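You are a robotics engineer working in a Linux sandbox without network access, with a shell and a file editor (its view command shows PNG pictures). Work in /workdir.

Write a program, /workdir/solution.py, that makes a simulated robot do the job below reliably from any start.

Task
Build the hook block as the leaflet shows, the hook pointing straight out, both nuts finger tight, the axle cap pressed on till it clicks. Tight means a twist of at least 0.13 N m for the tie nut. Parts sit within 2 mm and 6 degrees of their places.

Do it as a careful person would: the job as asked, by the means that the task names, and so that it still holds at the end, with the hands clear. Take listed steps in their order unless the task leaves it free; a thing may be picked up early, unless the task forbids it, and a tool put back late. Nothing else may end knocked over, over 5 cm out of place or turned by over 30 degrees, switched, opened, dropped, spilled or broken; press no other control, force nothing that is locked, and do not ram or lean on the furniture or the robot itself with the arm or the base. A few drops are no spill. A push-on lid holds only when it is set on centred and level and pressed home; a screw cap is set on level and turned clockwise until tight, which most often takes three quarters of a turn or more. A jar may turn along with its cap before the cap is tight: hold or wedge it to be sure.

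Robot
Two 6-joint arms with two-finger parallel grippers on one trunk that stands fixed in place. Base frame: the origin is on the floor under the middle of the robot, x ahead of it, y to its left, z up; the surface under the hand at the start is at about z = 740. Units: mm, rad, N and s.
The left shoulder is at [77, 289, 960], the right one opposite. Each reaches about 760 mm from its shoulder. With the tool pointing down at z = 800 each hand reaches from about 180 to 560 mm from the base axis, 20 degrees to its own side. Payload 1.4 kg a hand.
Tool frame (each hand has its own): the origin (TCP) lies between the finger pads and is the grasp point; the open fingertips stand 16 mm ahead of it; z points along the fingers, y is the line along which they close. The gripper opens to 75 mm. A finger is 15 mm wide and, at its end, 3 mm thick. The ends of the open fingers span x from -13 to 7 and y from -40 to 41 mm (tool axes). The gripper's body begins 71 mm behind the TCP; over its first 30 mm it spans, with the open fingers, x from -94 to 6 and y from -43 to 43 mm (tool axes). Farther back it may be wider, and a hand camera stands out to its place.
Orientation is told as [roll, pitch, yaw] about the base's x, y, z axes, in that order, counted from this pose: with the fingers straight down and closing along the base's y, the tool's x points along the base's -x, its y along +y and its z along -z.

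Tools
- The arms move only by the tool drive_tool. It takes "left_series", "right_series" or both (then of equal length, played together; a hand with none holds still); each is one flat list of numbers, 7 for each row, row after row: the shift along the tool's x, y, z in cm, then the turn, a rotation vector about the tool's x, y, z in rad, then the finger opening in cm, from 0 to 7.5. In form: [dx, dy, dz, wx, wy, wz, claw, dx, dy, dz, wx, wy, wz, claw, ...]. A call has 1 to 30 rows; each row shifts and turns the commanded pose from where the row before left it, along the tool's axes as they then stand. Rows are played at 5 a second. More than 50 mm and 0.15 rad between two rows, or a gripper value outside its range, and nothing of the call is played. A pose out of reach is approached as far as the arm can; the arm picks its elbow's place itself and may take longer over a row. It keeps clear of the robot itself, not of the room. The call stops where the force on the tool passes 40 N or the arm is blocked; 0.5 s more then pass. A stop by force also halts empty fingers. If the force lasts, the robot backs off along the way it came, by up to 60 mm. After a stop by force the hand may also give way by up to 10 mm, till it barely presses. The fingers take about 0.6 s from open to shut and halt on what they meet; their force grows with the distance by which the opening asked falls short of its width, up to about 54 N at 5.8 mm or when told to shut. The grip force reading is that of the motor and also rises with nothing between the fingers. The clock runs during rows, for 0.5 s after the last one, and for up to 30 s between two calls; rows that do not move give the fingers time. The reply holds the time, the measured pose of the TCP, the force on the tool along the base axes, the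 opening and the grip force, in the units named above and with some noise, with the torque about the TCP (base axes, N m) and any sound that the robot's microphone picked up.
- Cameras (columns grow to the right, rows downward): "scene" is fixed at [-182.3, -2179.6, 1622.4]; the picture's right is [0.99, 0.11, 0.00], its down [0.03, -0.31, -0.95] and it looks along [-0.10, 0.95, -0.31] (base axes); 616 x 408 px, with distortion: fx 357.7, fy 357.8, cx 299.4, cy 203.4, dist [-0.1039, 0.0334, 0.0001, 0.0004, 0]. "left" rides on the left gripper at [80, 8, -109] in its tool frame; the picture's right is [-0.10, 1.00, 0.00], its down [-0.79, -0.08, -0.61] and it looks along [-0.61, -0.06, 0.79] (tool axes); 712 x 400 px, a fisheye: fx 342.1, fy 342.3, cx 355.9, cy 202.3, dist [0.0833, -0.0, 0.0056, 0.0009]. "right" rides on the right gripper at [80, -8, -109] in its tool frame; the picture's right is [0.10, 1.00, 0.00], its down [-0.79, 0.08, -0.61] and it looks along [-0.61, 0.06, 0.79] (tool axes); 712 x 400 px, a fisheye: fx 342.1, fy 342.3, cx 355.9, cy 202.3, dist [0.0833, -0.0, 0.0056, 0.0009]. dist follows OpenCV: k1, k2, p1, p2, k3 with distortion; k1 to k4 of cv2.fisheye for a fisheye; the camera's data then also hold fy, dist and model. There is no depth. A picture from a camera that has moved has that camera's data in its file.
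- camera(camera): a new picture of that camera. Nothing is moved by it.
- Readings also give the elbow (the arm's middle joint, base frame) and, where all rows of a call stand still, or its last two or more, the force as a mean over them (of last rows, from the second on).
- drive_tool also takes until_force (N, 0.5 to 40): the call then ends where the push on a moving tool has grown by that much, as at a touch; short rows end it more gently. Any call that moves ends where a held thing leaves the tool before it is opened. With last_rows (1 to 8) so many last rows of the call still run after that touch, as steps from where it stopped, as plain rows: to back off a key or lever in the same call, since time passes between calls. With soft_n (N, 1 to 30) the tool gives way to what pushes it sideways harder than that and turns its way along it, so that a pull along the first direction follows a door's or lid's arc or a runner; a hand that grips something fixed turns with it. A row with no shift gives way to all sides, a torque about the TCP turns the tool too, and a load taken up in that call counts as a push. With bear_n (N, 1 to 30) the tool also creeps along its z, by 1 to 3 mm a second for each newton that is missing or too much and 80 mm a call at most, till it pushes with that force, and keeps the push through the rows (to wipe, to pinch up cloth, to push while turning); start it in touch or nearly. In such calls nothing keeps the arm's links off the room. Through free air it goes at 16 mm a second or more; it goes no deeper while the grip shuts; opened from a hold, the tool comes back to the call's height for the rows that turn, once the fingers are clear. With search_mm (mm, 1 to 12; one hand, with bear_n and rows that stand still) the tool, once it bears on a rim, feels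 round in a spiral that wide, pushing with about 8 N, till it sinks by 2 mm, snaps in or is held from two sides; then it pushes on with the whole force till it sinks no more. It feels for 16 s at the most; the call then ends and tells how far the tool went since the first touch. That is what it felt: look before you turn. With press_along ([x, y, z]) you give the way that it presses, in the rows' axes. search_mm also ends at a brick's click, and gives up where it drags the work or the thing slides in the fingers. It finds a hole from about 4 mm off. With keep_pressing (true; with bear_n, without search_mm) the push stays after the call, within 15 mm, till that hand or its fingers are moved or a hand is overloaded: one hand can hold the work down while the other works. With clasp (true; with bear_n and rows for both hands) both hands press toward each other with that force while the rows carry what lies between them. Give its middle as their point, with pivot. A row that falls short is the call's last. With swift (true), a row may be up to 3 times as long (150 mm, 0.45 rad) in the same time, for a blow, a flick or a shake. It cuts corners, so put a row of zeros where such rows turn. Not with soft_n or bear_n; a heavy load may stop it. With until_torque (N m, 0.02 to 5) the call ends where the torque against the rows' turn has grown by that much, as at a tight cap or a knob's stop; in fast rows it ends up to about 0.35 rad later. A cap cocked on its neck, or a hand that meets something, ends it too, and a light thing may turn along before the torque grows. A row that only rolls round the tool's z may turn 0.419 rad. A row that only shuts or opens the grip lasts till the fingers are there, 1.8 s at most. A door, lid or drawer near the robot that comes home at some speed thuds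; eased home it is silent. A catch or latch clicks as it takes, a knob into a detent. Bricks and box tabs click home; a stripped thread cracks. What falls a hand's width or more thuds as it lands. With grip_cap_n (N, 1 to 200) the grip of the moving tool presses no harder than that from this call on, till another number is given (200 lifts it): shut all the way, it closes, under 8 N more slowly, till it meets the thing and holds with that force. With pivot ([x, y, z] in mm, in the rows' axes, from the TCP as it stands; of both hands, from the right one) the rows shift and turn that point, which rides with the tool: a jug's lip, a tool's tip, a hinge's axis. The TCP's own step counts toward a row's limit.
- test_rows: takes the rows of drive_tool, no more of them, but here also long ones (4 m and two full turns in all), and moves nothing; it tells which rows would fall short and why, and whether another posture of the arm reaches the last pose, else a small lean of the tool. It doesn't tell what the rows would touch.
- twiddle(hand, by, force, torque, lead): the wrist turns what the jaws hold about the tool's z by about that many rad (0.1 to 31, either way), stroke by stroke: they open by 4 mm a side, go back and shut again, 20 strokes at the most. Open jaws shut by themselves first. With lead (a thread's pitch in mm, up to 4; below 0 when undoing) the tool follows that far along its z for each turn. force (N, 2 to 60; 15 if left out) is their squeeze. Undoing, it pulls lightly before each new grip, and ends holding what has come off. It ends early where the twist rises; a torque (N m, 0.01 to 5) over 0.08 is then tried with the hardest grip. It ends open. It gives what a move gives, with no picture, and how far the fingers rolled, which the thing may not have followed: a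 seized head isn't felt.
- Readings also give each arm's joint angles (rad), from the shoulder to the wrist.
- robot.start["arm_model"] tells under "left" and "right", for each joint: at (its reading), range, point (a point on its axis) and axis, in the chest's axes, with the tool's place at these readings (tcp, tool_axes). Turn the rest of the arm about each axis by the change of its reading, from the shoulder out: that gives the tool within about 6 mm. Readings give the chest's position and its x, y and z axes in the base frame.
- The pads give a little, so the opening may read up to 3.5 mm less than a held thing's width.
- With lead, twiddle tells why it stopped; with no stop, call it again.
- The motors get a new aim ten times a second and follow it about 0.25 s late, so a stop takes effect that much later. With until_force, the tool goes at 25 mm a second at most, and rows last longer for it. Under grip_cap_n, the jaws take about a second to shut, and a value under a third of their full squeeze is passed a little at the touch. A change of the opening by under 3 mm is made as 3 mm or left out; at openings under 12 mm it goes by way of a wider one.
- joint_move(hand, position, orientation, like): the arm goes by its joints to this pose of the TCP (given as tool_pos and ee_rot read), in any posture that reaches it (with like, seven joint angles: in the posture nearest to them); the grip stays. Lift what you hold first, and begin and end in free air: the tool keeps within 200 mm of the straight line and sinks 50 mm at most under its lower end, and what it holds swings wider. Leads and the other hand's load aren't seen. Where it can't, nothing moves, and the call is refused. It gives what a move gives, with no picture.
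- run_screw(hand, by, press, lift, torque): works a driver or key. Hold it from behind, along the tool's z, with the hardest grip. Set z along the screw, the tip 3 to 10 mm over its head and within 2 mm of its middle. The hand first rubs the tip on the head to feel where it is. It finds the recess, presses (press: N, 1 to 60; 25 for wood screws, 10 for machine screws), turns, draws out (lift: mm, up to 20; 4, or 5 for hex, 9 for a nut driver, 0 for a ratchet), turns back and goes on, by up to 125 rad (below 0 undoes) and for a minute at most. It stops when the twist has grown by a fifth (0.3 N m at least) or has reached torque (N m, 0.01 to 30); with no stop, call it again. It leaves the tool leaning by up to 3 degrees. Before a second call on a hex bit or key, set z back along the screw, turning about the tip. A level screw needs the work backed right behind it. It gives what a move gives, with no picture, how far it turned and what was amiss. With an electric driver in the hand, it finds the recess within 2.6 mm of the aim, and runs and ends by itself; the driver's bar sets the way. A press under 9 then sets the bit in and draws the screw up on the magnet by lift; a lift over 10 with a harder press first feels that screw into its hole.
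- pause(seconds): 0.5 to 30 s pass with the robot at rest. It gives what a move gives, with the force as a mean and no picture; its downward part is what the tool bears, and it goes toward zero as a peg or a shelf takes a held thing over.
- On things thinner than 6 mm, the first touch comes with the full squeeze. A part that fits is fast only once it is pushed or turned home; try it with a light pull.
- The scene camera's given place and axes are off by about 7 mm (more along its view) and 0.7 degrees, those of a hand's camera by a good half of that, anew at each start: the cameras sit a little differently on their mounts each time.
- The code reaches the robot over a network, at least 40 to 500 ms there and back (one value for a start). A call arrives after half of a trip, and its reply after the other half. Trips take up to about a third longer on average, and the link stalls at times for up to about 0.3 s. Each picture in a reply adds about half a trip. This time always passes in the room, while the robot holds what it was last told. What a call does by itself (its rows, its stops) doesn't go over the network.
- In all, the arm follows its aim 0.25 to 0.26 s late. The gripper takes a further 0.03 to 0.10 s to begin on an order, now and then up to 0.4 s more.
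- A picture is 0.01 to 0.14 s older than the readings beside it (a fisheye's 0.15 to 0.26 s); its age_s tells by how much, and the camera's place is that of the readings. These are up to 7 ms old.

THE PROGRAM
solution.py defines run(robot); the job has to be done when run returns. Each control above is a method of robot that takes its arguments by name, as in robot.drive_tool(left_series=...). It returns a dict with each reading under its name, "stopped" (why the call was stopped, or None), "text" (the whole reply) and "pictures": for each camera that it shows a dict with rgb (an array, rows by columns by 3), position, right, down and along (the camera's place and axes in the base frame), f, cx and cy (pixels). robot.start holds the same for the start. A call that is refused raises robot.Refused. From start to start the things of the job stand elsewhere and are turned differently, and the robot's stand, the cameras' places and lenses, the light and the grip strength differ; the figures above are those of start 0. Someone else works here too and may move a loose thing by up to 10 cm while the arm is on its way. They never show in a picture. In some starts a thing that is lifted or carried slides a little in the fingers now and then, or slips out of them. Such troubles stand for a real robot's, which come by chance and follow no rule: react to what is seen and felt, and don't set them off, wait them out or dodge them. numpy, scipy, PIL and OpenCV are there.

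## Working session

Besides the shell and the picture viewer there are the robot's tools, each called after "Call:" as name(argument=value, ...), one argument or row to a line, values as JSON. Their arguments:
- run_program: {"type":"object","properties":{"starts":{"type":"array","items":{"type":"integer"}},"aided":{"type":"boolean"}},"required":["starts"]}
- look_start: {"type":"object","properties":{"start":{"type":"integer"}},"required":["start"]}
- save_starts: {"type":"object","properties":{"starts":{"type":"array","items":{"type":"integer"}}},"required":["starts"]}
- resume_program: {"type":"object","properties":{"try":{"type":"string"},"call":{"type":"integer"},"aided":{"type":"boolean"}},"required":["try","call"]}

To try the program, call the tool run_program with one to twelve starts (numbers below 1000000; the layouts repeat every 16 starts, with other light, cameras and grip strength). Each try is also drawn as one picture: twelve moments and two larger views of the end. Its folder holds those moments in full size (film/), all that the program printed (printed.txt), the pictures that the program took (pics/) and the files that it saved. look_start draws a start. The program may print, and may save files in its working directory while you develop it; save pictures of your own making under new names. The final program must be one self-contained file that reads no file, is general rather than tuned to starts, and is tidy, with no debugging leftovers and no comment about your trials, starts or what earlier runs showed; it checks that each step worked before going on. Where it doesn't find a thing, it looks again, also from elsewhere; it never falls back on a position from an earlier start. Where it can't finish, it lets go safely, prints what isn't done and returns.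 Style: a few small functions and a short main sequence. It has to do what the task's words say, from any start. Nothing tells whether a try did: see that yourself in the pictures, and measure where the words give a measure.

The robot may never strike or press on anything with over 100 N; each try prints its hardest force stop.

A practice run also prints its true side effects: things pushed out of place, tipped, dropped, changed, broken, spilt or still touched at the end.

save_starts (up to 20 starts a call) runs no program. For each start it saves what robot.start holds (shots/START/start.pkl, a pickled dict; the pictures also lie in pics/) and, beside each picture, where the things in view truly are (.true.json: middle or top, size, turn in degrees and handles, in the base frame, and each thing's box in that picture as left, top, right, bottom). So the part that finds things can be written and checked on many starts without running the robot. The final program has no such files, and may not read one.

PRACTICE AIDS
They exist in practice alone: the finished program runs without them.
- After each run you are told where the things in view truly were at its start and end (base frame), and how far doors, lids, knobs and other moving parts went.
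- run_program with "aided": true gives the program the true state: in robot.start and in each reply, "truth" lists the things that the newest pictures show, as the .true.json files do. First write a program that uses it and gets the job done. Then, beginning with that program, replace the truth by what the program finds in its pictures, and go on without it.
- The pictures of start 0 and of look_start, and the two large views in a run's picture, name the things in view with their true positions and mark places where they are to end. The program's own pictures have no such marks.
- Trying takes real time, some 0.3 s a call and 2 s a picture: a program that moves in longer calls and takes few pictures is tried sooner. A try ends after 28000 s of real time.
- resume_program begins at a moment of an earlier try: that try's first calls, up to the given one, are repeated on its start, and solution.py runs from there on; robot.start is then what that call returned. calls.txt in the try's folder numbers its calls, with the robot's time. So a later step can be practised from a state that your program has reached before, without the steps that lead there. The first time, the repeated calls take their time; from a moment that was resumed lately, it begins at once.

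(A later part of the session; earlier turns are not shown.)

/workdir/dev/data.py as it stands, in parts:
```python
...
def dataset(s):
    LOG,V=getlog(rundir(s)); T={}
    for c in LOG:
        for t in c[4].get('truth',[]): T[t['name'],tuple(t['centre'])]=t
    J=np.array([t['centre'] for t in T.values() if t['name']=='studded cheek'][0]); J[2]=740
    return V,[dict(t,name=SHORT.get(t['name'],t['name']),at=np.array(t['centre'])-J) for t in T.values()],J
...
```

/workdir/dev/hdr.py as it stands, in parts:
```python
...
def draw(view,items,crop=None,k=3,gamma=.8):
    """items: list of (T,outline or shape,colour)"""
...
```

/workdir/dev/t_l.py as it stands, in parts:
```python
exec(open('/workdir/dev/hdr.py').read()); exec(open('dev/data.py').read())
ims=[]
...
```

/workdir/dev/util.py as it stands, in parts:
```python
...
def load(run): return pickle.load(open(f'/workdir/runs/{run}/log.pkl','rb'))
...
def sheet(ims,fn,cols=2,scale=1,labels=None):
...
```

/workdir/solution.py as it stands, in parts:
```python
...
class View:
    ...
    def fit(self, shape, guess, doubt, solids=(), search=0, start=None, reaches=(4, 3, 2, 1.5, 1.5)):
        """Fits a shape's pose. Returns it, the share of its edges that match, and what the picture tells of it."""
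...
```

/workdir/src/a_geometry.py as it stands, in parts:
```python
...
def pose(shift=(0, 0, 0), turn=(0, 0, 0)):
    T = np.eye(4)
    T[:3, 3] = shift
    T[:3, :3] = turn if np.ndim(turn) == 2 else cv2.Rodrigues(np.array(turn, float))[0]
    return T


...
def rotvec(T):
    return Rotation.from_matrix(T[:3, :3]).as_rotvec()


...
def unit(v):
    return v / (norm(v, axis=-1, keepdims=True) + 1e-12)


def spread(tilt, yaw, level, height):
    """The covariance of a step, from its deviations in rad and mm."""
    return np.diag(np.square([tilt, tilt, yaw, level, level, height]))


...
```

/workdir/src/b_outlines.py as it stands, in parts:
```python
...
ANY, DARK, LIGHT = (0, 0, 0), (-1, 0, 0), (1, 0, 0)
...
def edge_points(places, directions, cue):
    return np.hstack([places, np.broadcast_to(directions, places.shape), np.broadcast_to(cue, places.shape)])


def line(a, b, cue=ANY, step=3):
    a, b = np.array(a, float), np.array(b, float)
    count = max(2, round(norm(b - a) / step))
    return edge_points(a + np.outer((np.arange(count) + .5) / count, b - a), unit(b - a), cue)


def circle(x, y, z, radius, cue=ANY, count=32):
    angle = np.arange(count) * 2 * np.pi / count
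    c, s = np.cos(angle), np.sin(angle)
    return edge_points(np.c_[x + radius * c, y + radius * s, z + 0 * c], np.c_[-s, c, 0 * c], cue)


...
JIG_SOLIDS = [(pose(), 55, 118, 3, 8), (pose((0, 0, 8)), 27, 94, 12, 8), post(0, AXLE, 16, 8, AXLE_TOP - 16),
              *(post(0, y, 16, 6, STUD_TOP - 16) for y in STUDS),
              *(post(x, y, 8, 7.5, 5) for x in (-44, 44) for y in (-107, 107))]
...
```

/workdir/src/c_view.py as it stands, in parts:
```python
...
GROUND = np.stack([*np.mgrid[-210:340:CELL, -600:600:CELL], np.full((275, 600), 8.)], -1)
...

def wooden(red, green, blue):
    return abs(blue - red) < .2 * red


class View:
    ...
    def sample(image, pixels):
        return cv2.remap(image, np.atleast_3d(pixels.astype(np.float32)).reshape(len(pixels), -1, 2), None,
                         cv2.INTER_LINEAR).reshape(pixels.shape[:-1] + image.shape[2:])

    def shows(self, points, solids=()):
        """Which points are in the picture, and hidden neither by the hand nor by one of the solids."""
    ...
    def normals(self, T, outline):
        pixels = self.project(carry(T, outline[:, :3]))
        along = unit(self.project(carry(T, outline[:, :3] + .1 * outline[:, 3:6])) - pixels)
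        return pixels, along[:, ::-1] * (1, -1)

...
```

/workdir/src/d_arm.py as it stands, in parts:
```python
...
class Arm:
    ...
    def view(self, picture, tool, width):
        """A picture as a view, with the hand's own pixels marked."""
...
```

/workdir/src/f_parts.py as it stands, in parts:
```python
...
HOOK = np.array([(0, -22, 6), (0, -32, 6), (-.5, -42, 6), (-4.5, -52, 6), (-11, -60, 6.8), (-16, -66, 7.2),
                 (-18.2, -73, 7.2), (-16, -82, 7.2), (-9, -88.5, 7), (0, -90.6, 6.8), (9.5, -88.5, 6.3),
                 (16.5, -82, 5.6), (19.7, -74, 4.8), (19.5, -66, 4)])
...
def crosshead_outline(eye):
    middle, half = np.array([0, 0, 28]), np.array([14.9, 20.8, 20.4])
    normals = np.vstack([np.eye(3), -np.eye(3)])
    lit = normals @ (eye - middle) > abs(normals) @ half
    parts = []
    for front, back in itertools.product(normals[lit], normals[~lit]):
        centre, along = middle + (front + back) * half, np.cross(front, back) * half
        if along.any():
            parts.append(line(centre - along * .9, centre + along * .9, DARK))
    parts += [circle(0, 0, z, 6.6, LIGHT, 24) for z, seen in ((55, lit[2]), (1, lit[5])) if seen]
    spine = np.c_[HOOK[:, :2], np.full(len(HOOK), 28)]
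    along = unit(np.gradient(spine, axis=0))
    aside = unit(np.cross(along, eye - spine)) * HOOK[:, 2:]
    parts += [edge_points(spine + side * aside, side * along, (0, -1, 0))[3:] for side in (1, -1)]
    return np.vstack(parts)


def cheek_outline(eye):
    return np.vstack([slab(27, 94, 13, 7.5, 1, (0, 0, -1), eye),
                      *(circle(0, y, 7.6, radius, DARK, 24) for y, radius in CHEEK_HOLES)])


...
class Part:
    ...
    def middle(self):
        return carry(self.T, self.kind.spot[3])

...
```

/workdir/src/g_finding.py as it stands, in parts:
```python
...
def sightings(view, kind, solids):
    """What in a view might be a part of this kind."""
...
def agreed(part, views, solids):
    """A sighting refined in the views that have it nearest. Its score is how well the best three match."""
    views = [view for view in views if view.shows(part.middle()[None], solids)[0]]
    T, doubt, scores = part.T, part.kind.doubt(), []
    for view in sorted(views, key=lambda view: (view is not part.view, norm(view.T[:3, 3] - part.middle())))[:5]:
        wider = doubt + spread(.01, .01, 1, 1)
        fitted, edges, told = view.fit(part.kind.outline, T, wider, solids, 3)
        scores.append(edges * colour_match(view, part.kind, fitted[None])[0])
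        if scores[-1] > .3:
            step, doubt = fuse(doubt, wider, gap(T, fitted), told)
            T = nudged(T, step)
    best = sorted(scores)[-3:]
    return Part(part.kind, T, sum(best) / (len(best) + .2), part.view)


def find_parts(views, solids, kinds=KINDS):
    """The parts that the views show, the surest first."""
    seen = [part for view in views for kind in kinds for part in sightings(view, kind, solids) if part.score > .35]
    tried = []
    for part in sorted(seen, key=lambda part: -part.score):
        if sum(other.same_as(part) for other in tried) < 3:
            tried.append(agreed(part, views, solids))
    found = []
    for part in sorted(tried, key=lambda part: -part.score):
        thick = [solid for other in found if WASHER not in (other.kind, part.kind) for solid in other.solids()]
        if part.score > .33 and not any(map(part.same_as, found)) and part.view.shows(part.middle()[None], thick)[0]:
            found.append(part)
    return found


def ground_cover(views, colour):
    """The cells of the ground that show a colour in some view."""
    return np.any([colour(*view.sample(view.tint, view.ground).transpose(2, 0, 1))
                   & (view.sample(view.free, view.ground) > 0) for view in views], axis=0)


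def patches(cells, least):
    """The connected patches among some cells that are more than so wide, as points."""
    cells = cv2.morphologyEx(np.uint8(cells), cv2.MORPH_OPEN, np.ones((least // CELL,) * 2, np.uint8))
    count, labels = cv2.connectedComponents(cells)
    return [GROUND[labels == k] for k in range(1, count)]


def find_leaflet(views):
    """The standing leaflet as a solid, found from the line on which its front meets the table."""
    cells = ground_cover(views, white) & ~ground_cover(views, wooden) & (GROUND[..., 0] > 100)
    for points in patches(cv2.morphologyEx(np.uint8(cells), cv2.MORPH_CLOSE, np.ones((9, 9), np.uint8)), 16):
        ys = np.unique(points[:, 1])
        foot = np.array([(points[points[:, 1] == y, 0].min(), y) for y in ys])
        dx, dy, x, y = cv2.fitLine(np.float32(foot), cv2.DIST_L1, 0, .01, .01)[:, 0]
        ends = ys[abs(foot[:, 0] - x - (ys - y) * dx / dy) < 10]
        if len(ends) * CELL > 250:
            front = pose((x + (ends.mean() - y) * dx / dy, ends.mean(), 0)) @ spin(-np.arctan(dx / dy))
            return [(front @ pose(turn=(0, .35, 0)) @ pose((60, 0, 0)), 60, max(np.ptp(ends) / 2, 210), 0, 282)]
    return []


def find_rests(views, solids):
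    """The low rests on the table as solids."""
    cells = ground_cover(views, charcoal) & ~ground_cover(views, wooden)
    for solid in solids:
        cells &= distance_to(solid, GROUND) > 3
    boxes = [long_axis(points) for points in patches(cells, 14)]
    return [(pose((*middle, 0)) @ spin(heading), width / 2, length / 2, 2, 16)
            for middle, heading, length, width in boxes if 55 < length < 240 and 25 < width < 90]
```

View /workdir/tmp/a.png

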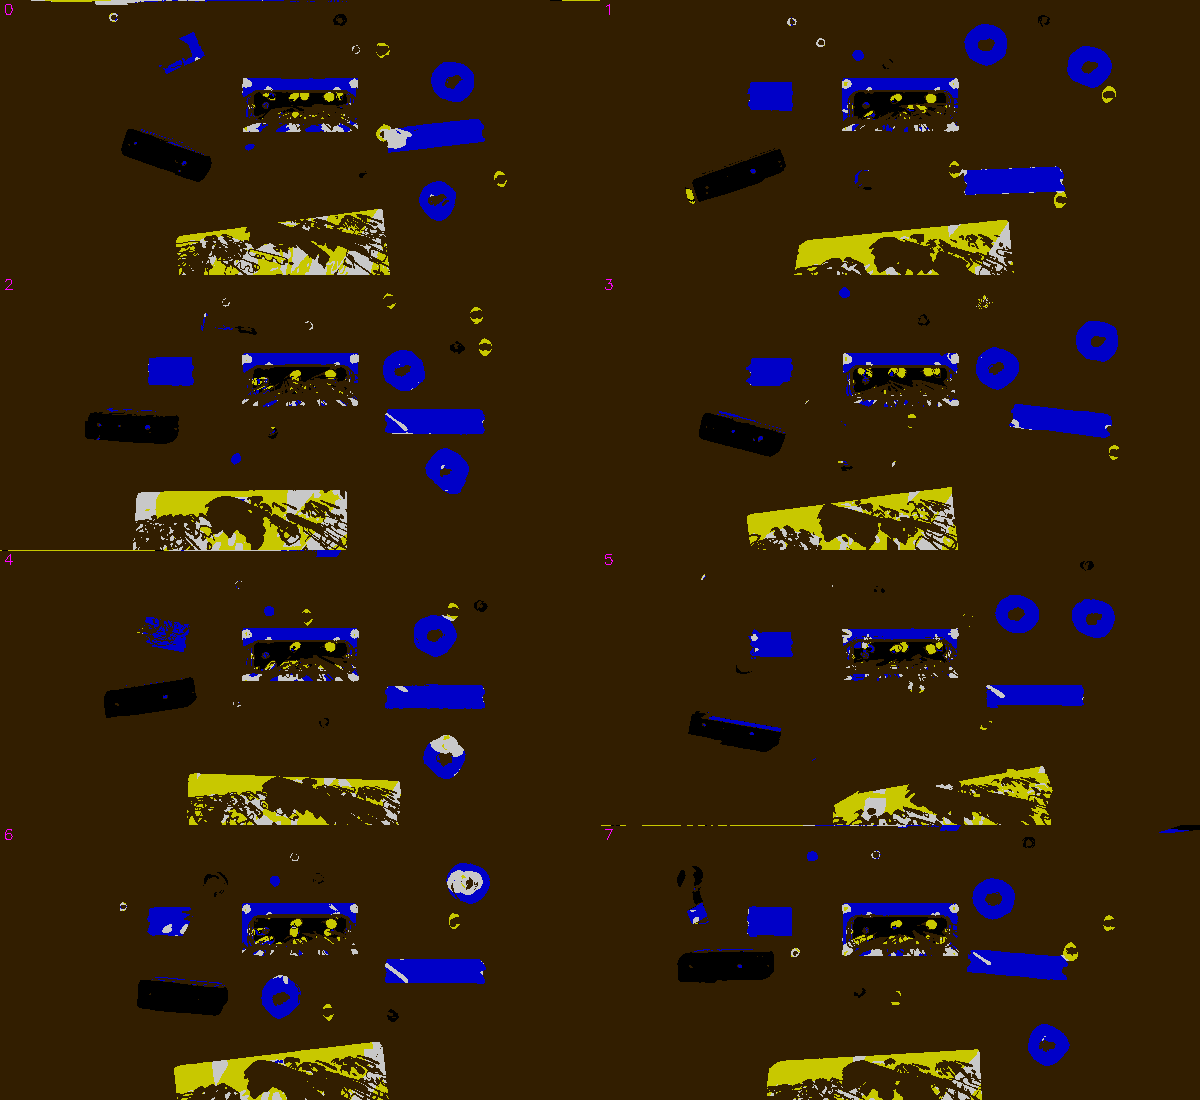

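```bash
cd /workdir && python3 - <<'EOF'
p='src/g_finding.py'; s=open(p).read()
a=s.index('def ground_cover'); b=s.index('def patches')
s=s[:a]+'''def ground_share(views, colour):
    """For each cell of the ground, the share of the views that show it in this colour."""
    free = np.array([view.sample(view.free, view.ground) for view in views])
    hits = np.array([colour(*view.sample(view.tint, view.ground).transpose(2, 0, 1)) for view in views])
    return (hits * free).sum(0) / (free.sum(0) + .1)


'''+s[b:]
s=s.replace('''    cells = ground_cover(views, white) & ~ground_cover(views, wooden) & (GROUND[..., 0] > 100)
    for points in patches(cv2.morphologyEx(np.uint8(cells), cv2.MORPH_CLOSE, np.ones((9, 9), np.uint8)), 16):
''','''    for points in patches((ground_share(views, grey) > .5) & (ground_share(views, white) > .3), 12):
''')
s=s.replace("cells = ground_cover(views, charcoal) & ~ground_cover(views, wooden)","cells = (ground_share(views, charcoal) > .3) & (ground_share(views, bare) < .15)")
open(p,'w').write(s)
p='src/c_view.py'; s=open(p).read()
s=s.replace('''def wooden(red, green, blue):
    return abs(blue - red) < .2 * red''','''def bare(red, green, blue):
    return (abs(blue - red) < .2 * red) & (red > .55)''')
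open(p,'w').write(s)
EOF
cat > dev/t_c.py <<'EOF'
exec(open('/workdir/dev/hdr.py').read()); exec(open('dev/data.py').read())
ims=[]
for s,k in eval(sys.argv[1]):
    V,T,J=dataset(s); S=sorted([p for v in V for p in sightings(v,k,JIG_SOLIDS)],key=lambda p:-p.score)
    t=[t for t in T if t['name']==k.name.split()[-1]][0]
    print(s,t['at'],t['yaw'],t['tilt'],[(round(p.score,2),V.index(p.view),*p.T[:3,3].round().tolist()) for p in S[:6]]); 
    if S:
        a=agreed(S[0],V,JIG_SOLIDS); print('  agreed',a.score,a.T[:3,3],rotvec(a.T)*57.3); T0=a.T
    else: T0=pose(t['at'])
    W=sorted([v for v in V if v.shows(T0[None,:3,3])[0]],key=lambda v:norm(v.T[:3,3]-T0[:3,3]))[:4]
    ims+=[draw(v,[(T0,k.outline,(0,255,255))],crop=100 if k is CHEEK else 50,k=2 if k is CHEEK else 4) for v in W]
sheet(ims,'tmp/a.png',4)
EOF
python3 dev/t_c.py "[(1,CROSSHEAD),(15,CROSSHEAD),(2,CHEEK)]"
```

```text
1 [ -92. -273.   37.] -66.0 0 [(np.float64(0.41), 16, -107.0, -247.0, 5.0), (np.float64(0.37), 10, -111.0, -241.0, 7.0), (np.float64(0.35), 0, -108.0, -223.0, 2.0), (np.float64(0.28), 1, -118.0, -243.0, 8.0), (np.float64(0.23), 10, -95.0, -280.0, 2.0), (np.float64(0.22), 11, -115.0, -240.0, 7.0)]
  agreed 0.2847236202357181 [-106.19 -238.54    7.33] [-0.33 -0.9  26.22]
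15 [ -78. -402.   19.] -150.0 14 [(np.float64(0.62), 0, -37.0, -381.0, 3.0), (np.float64(0.49), 0, -41.0, -380.0, 8.0), (np.float64(0.34), 6, -44.0, -446.0, 57.0), (np.float64(0.24), 6, -35.0, -434.0, 1.0)]
  agreed 0.3533200537714182 [ -37.92 -380.5     4.64] [ 11.61 -11.36 -59.21]
2 [ 131. -317.   20.] -71.0 0 [(np.float64(0.52), 11, 126.0, -314.0, 16.0), (np.float64(0.45), 10, 7.0, -8.0, 0.0), (np.float64(0.36), 1, 130.0, -317.0, 16.0), (np.float64(0.35), 11, 142.0, -339.0, 0.0), (np.float64(0.33), 10, -8.0, 6.0, 16.0), (np.float64(0.31), 10, 128.0, -315.0, 16.0)]
  agreed 0.3392092772066187 [ 127.16 -314.75   16.08] [ 0.07  0.   19.64]
```

View /workdir/tmp/a.png

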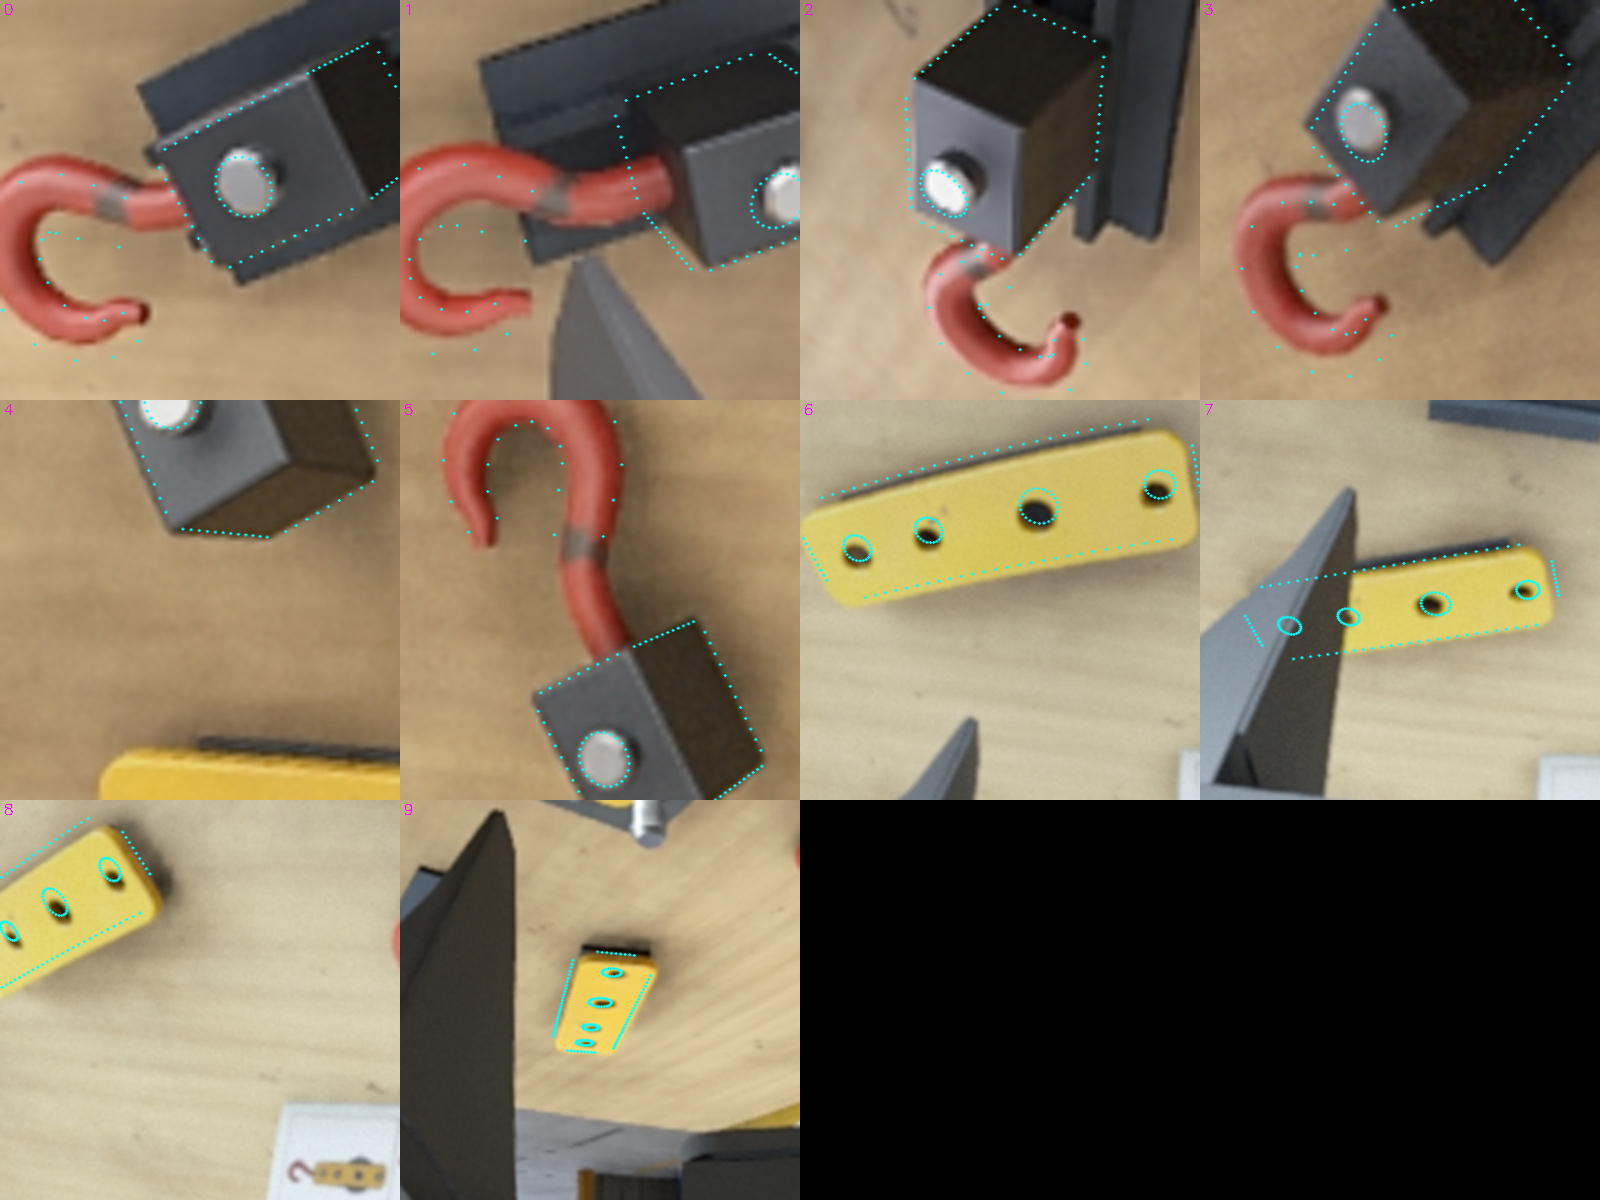

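```bash
cd /workdir && python3 - <<'EOF'
p='src/f_parts.py'; s=open(p).read()
a=s.index('    for front, back in itertools.product(normals[lit]'); b=s.index('def cheek_outline')
s=s[:a]+'''    for first, second in itertools.combinations(range(6), 2):
        centre, along = middle + (normals[first] + normals[second]) * half, np.cross(*normals[[first, second]]) * half
        if along.any() and (lit[first] or lit[second]):
            parts.append(line(centre - along * .9, centre + along * .9))
    parts += [circle(0, 0, z, 6.6, LIGHT, 24) for z, seen in ((55, lit[2]), (1, lit[5])) if seen]
    hook = np.vstack([np.linspace(a, b, 3, False) for a, b in zip(HOOK[1:], HOOK[2:])])
    spine = np.c_[hook[:, :2], np.full(len(hook), 28)]
    along = unit(np.gradient(spine, axis=0))
    aside = unit(np.cross(along, eye - spine)) * hook[:, 2:]
    return np.vstack(parts + [edge_points(spine + side * aside, side * along, (1, -1.5, 0)) for side in (1, -1)])


'''+s[b:]
open(p,'w').write(s)
p='src/g_finding.py'; s=open(p).read()
s=s.replace('''        wider = doubt + spread(.01, .01, 1, 1)
        fitted, edges, told = view.fit(part.kind.outline, T, wider, solids, 3)
''','''        wider = doubt + spread(.01, .01, (norm(view.T[:3, 3] - part.middle()) / 220) ** 2, 1)
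        fitted, edges, told = view.fit(part.kind.outline, T, wider, solids, 6)
''')
open(p,'w').write(s)
EOF
python3 dev/t_c.py "[(1,CROSSHEAD),(9,CROSSHEAD),(4,CROSSHEAD),(13,CROSSHEAD)]"
```

```text
1 [ -92. -273.   37.] -66.0 0 [(np.float64(0.42), 16, -106.0, -245.0, 6.0), (np.float64(0.42), 0, -108.0, -224.0, 2.0), (np.float64(0.34), 1, -118.0, -242.0, 8.0), (np.float64(0.29), 10, -110.0, -240.0, 6.0), (np.float64(0.28), 0, -116.0, -240.0, 9.0), (np.float64(0.26), 11, -99.0, -234.0, 7.0)]
  agreed 0.4661039030162861 [-107.85 -236.72    8.5 ] [-0.1  -1.28 23.84]
9 [-132. -426.   19.] -104.0 14 [(np.float64(0.61), 0, -120.0, -381.0, 3.0), (np.float64(0.41), 0, -125.0, -393.0, 56.0)]
  agreed 0.42863543825426853 [-119.75 -380.64    3.27] [ 12.73  -6.04 -14.14]
4 [-105. -136.   21.] 79.0 90 [(np.float64(0.58), 10, -141.0, -170.0, 19.0), (np.float64(0.57), 10, -137.0, -175.0, 17.0), (np.float64(0.47), 2, -85.0, -179.0, 19.0), (np.float64(0.45), 11, -88.0, -182.0, 18.0), (np.float64(0.38), 1, -148.0, -165.0, 17.0), (np.float64(0.34), 11, -145.0, -170.0, 18.0)]
  agreed 0.5517242476188363 [-140.36 -171.17   18.44] [122.79 -16.19 124.28]
13 [ -53. -397.   19.] 98.0 14 [(np.float64(0.61), 0, -49.0, -442.0, 5.0), (np.float64(0.58), 1, -44.0, -441.0, 0.0), (np.float64(0.58), 1, -42.0, -443.0, -1.0), (np.float64(0.56), 0, -47.0, -441.0, 1.0), (np.float64(0.53), 16, -47.0, -441.0, 2.0), (np.float64(0.48), 16, -44.0, -428.0, 58.0)]
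  agreed 0.5241297570911393 [ -49.07 -442.65    4.36] [  -0.15  -22.8  -172.67]
```

View /workdir/tmp/a.png

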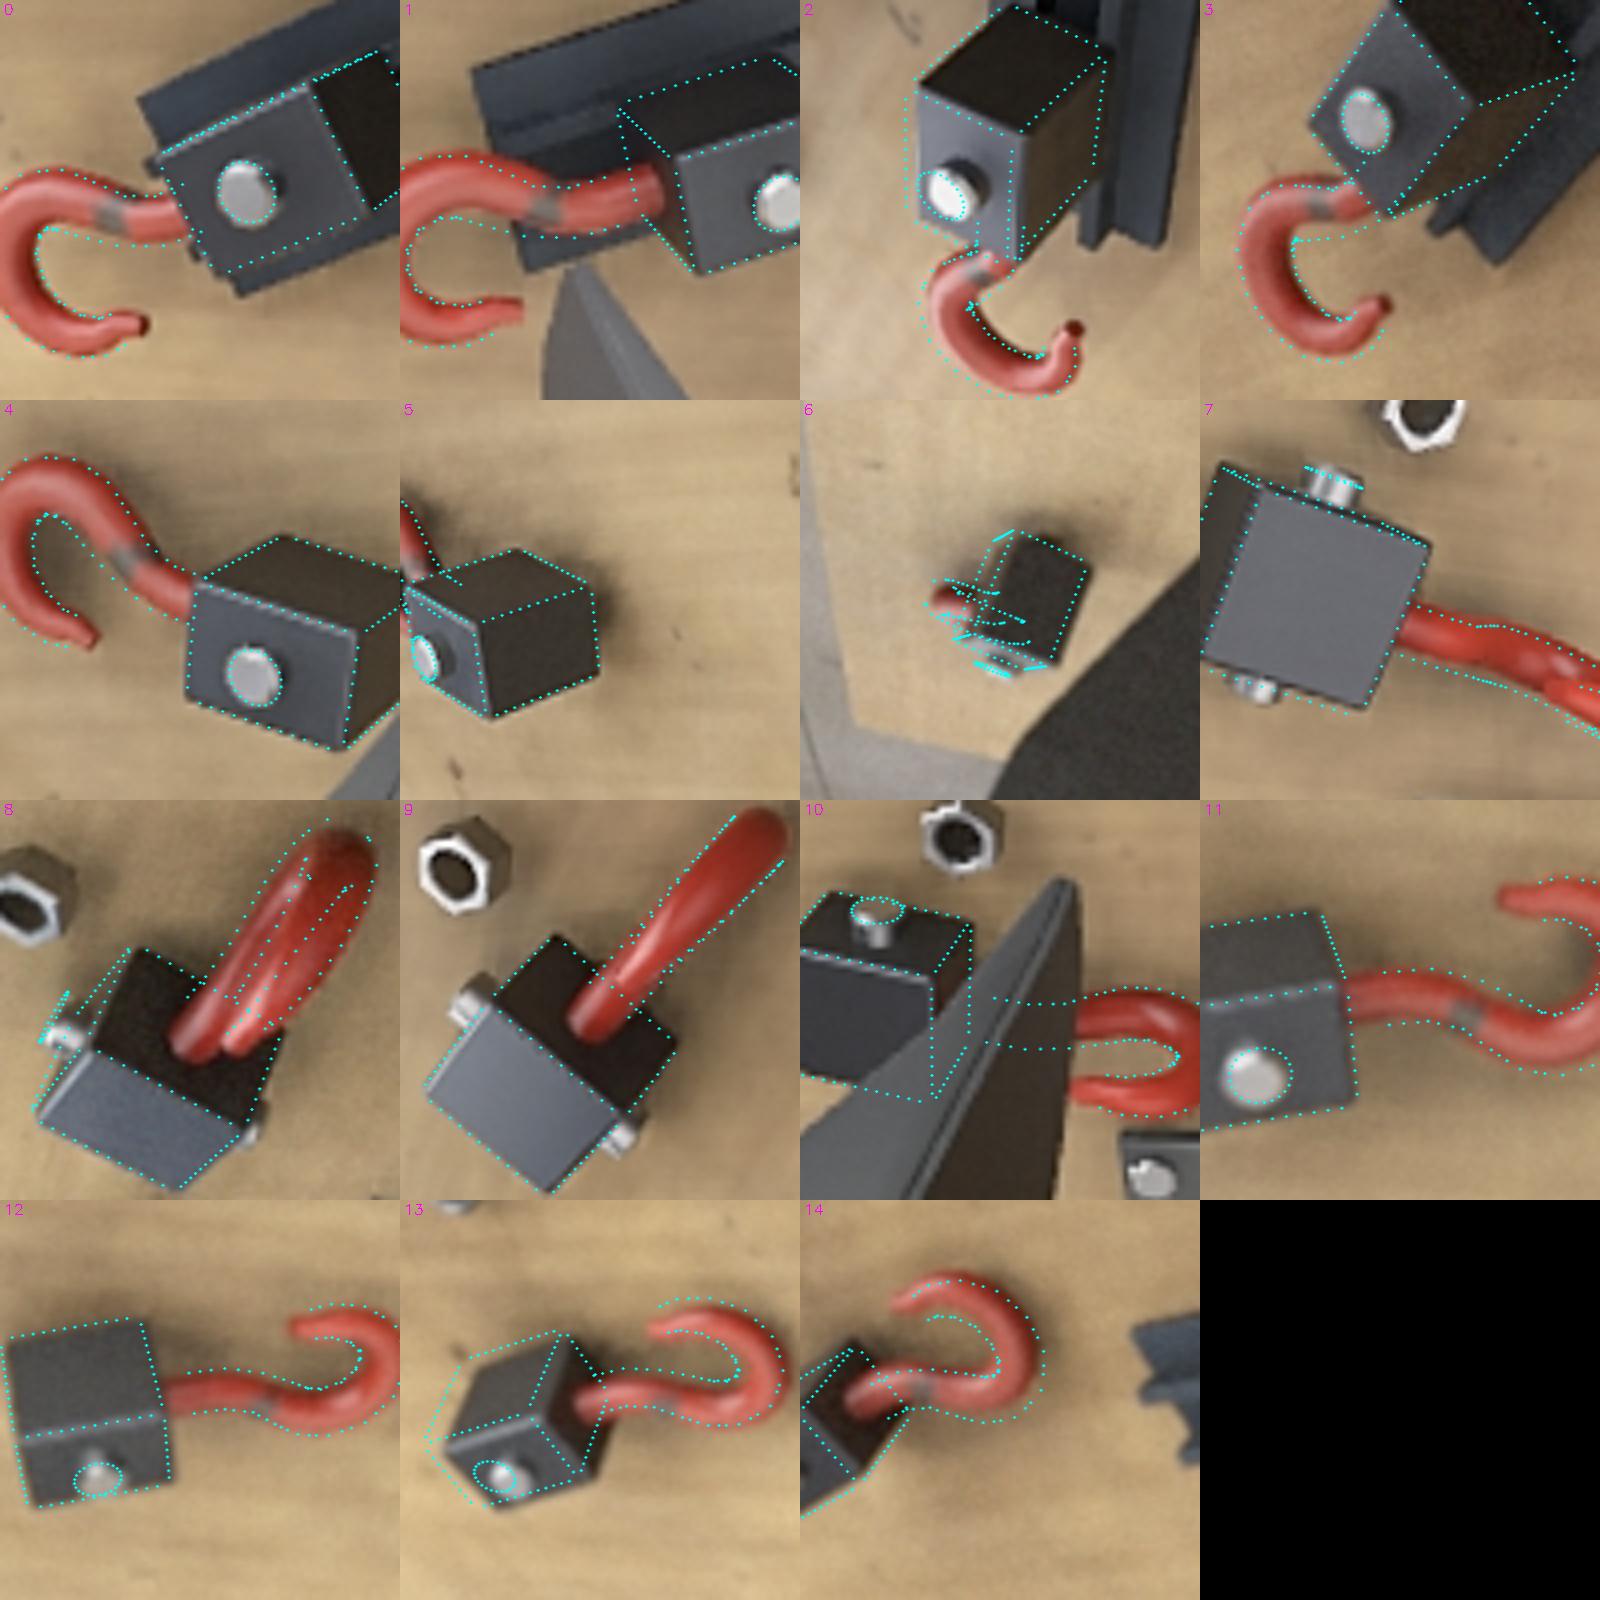

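```bash
cd /workdir && export OMP_NUM_THREADS=1 OPENBLAS_NUM_THREADS=1; sed -i 's/part.score > .35\]/part.score > .3]/' src/g_finding.py; time python3 dev/t_det.py "range(1,17)" | sed 's/true.*//' | paste - - | cut -c1-230
```

```text
1 wa: 81 79 80 F34@212,-53 bu: 65 57 sh: 68 68 sp: 72 71 cr: 46 ch: 49 nu: 70 71 ca: 74 	     leaf [-1.  4.] -0deg w211 rests (-104,-242 95x57) (60,267 192x50) 
2 wa: 81 79 81 bu: 61 53 sh: 71 68 sp: 70 72 cr: 54 ch: MISS[ 131. -317.   20.] F36@142,-336 nu: 70 75 ca: 70 	     leaf [344.   9.] 6deg w210 rests (-18,-259 86x56) (150,225 198x51) 
3 wa: 82 82 72 F46@239,-72 bu: 59 62 sh: 65 63 sp: 66 67 cr: 57 ch: 46 nu: 67 67 ca: 68 	     leaf [-4.  4.] -0deg w210 rests (-17,-260 84x54) (81,268 196x50) 
4 wa: 79 81 80 F45@215,-90 F37@214,-224 bu: 56 57 sh: 69 68 sp: MISS[188.  82.  21.] 74 cr: 55 ch: 51 nu: 70 72 ca: 75 	     leaf [-4.  2.] -1deg w210 rests (-19,-258 92x58) (82,268 196x48) 
5 wa: 81 76 81 F41@236,-124 bu: MISS[-154.  165.    8.] 63 sh: 70 70 sp: 72 75 cr: 56 ch: 56 nu: 64 68 ca: 71 	     leaf [-4.  2.] 0deg w210 rests (-18,-258 88x56) (80,322 197x50) 
6 wa: 81 81 80 F39@220,-130 F35@217,-95 bu: 56 54 sh: 70 67 sp: 72 70 cr: 56 ch: 47 nu: 70 73 ca: 67 	     leaf [-2.  2.] -0deg w211 rests (-17,-258 88x58) (82,267 191x47) 
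7 wa: 80 80 78 bu: 59 65 sh: 68 63 sp: 69 73 cr: 56 ch: 51 nu: 73 65 ca: 73 	     leaf [-2. -2.] 1deg w213 rests (-17,-260 88x58) (80,273 196x51) 
8 wa: 80 80 80 F37@203,-75 bu: 59 60 sh: 68 71 sp: 76 70 cr: 57 ch: 51 nu: 73 69 F36@-31,240 ca: 76 	     leaf [-3.  3.] -0deg w210 rests (-19,-257 94x58) (83,268 196x50) 
9 wa: 80 80 81 F40@204,81 bu: 52 52 sh: 70 71 sp: 72 77 cr: 42 ch: 44 nu: 74 73 ca: 71 F33@83,180 	     leaf [-1. -2.] 2deg w211 rests (-18,-260 88x56) (81,276 177x49) 
10 wa: 81 77 77 F42@229,9 bu: 57 62 sh: 68 60 sp: 76 74 cr: 52 ch: 48 nu: 72 67 ca: 70 	     leaf [-3.  3.] -0deg w210 rests (-39,-255 64x59) (82,270 192x48) 
11 wa: 79 78 80 F45@241,21 F38@219,-146 bu: 61 57 sh: 70 70 sp: 74 73 cr: 57 ch: 49 nu: 64 68 ca: 74 	     leaf [329. -53.] -7deg w210 rests (-18,-259 86x56) (82,269 195x47) 
12 wa: 79 78 80 F38@251,21 bu: 64 59 sh: 74 73 sp: 74 70 cr: 58 ch: 53 e[ 9. -0. -0.] nu: 69 77 ca: 75 	     leaf [-3.  4.] -1deg w210 rests (-20,-258 88x60) (81,268 197x49) 
13 wa: 79 75 79 F41@224,-108 bu: 48 47 sh: 57 68 sp: 69 66 cr: 57 ch: 39 nu: 58 69 F35@-97,43 ca: 66 	     leaf [-6.  4.] -0deg w210 rests (-18,-258 89x53) (82,269 198x48) 
14 wa: 80 81 79 F42@259,-189 F40@227,94 F34@242,-69 bu: 64 46 sh: 69 63 sp: 74 78 cr: 53 ch: 57 nu: 71 70 ca: 72 	     leaf [-4.  3.] -0deg w210 rests (-19,-256 96x58) (82,268 196x48) 
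15 wa: 80 81 80 F37@241,-56 bu: 52 63 sh: 71 66 sp: 73 76 cr: 39 ch: 38 nu: 70 72 ca: 70 	     leaf [344. -50.] 3deg w210 rests (-17,-260 85x57) (68,233 197x50) 
16 wa: 80 81 73 F42@240,-157 F38@205,80 F36@214,53 bu: 49 59 sh: 70 62 sp: 76 77 cr: 55 ch: 47 nu: 72 69 ca: 70 	     leaf [-2.  4.] -1deg w210 rests (-17,-260 84x58) (82,269 198x48) 
real	2m17.198s
user	4m20.480s
sys	0m1.599s
```

```bash
cd /workdir
python3 - <<'EOF'
import pickle,numpy as np
s=pickle.load(open('shots/0/start.pkl','rb')); print(np.array(s['arm_model']['left']['range'])); print([k for k in s])
EOF
cat runs/014_start13/calls.txt | head -5; ls runs/014_start13
```

```text
[[-2.58309  3.01942]
 [-1.53589  2.05949]
 [ 0.       0.     ]
 [ 0.03491  3.05433]
 [-1.53589  1.53589]
 [ 0.03491  3.10669]
 [-2.05949  2.05949]]
['stopped', 'text', 'time', 'left_tool_pos', 'left_ee_rot', 'left_ft_force', 'left_wrist_torque', 'left_gripper_width', 'left_finger_force', 'left_joint angles', 'left_elbow', 'right_tool_pos', 'right_ee_rot', 'right_ft_force', 'right_wrist_torque', 'right_gripper_width', 'right_finger_force', 'right_joint angles', 'right_elbow', 'chest position', 'chest axes', 'pictures', 'arm_model']
1 4.5 s drive_tool
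2 8.1 s drive_tool
3 8.5 s camera
4 13.0 s drive_tool
5 13.5 s camera
arms.pkl
calls.txt
film
film.png
log.pkl
pics
printed.txt
solution.py
```

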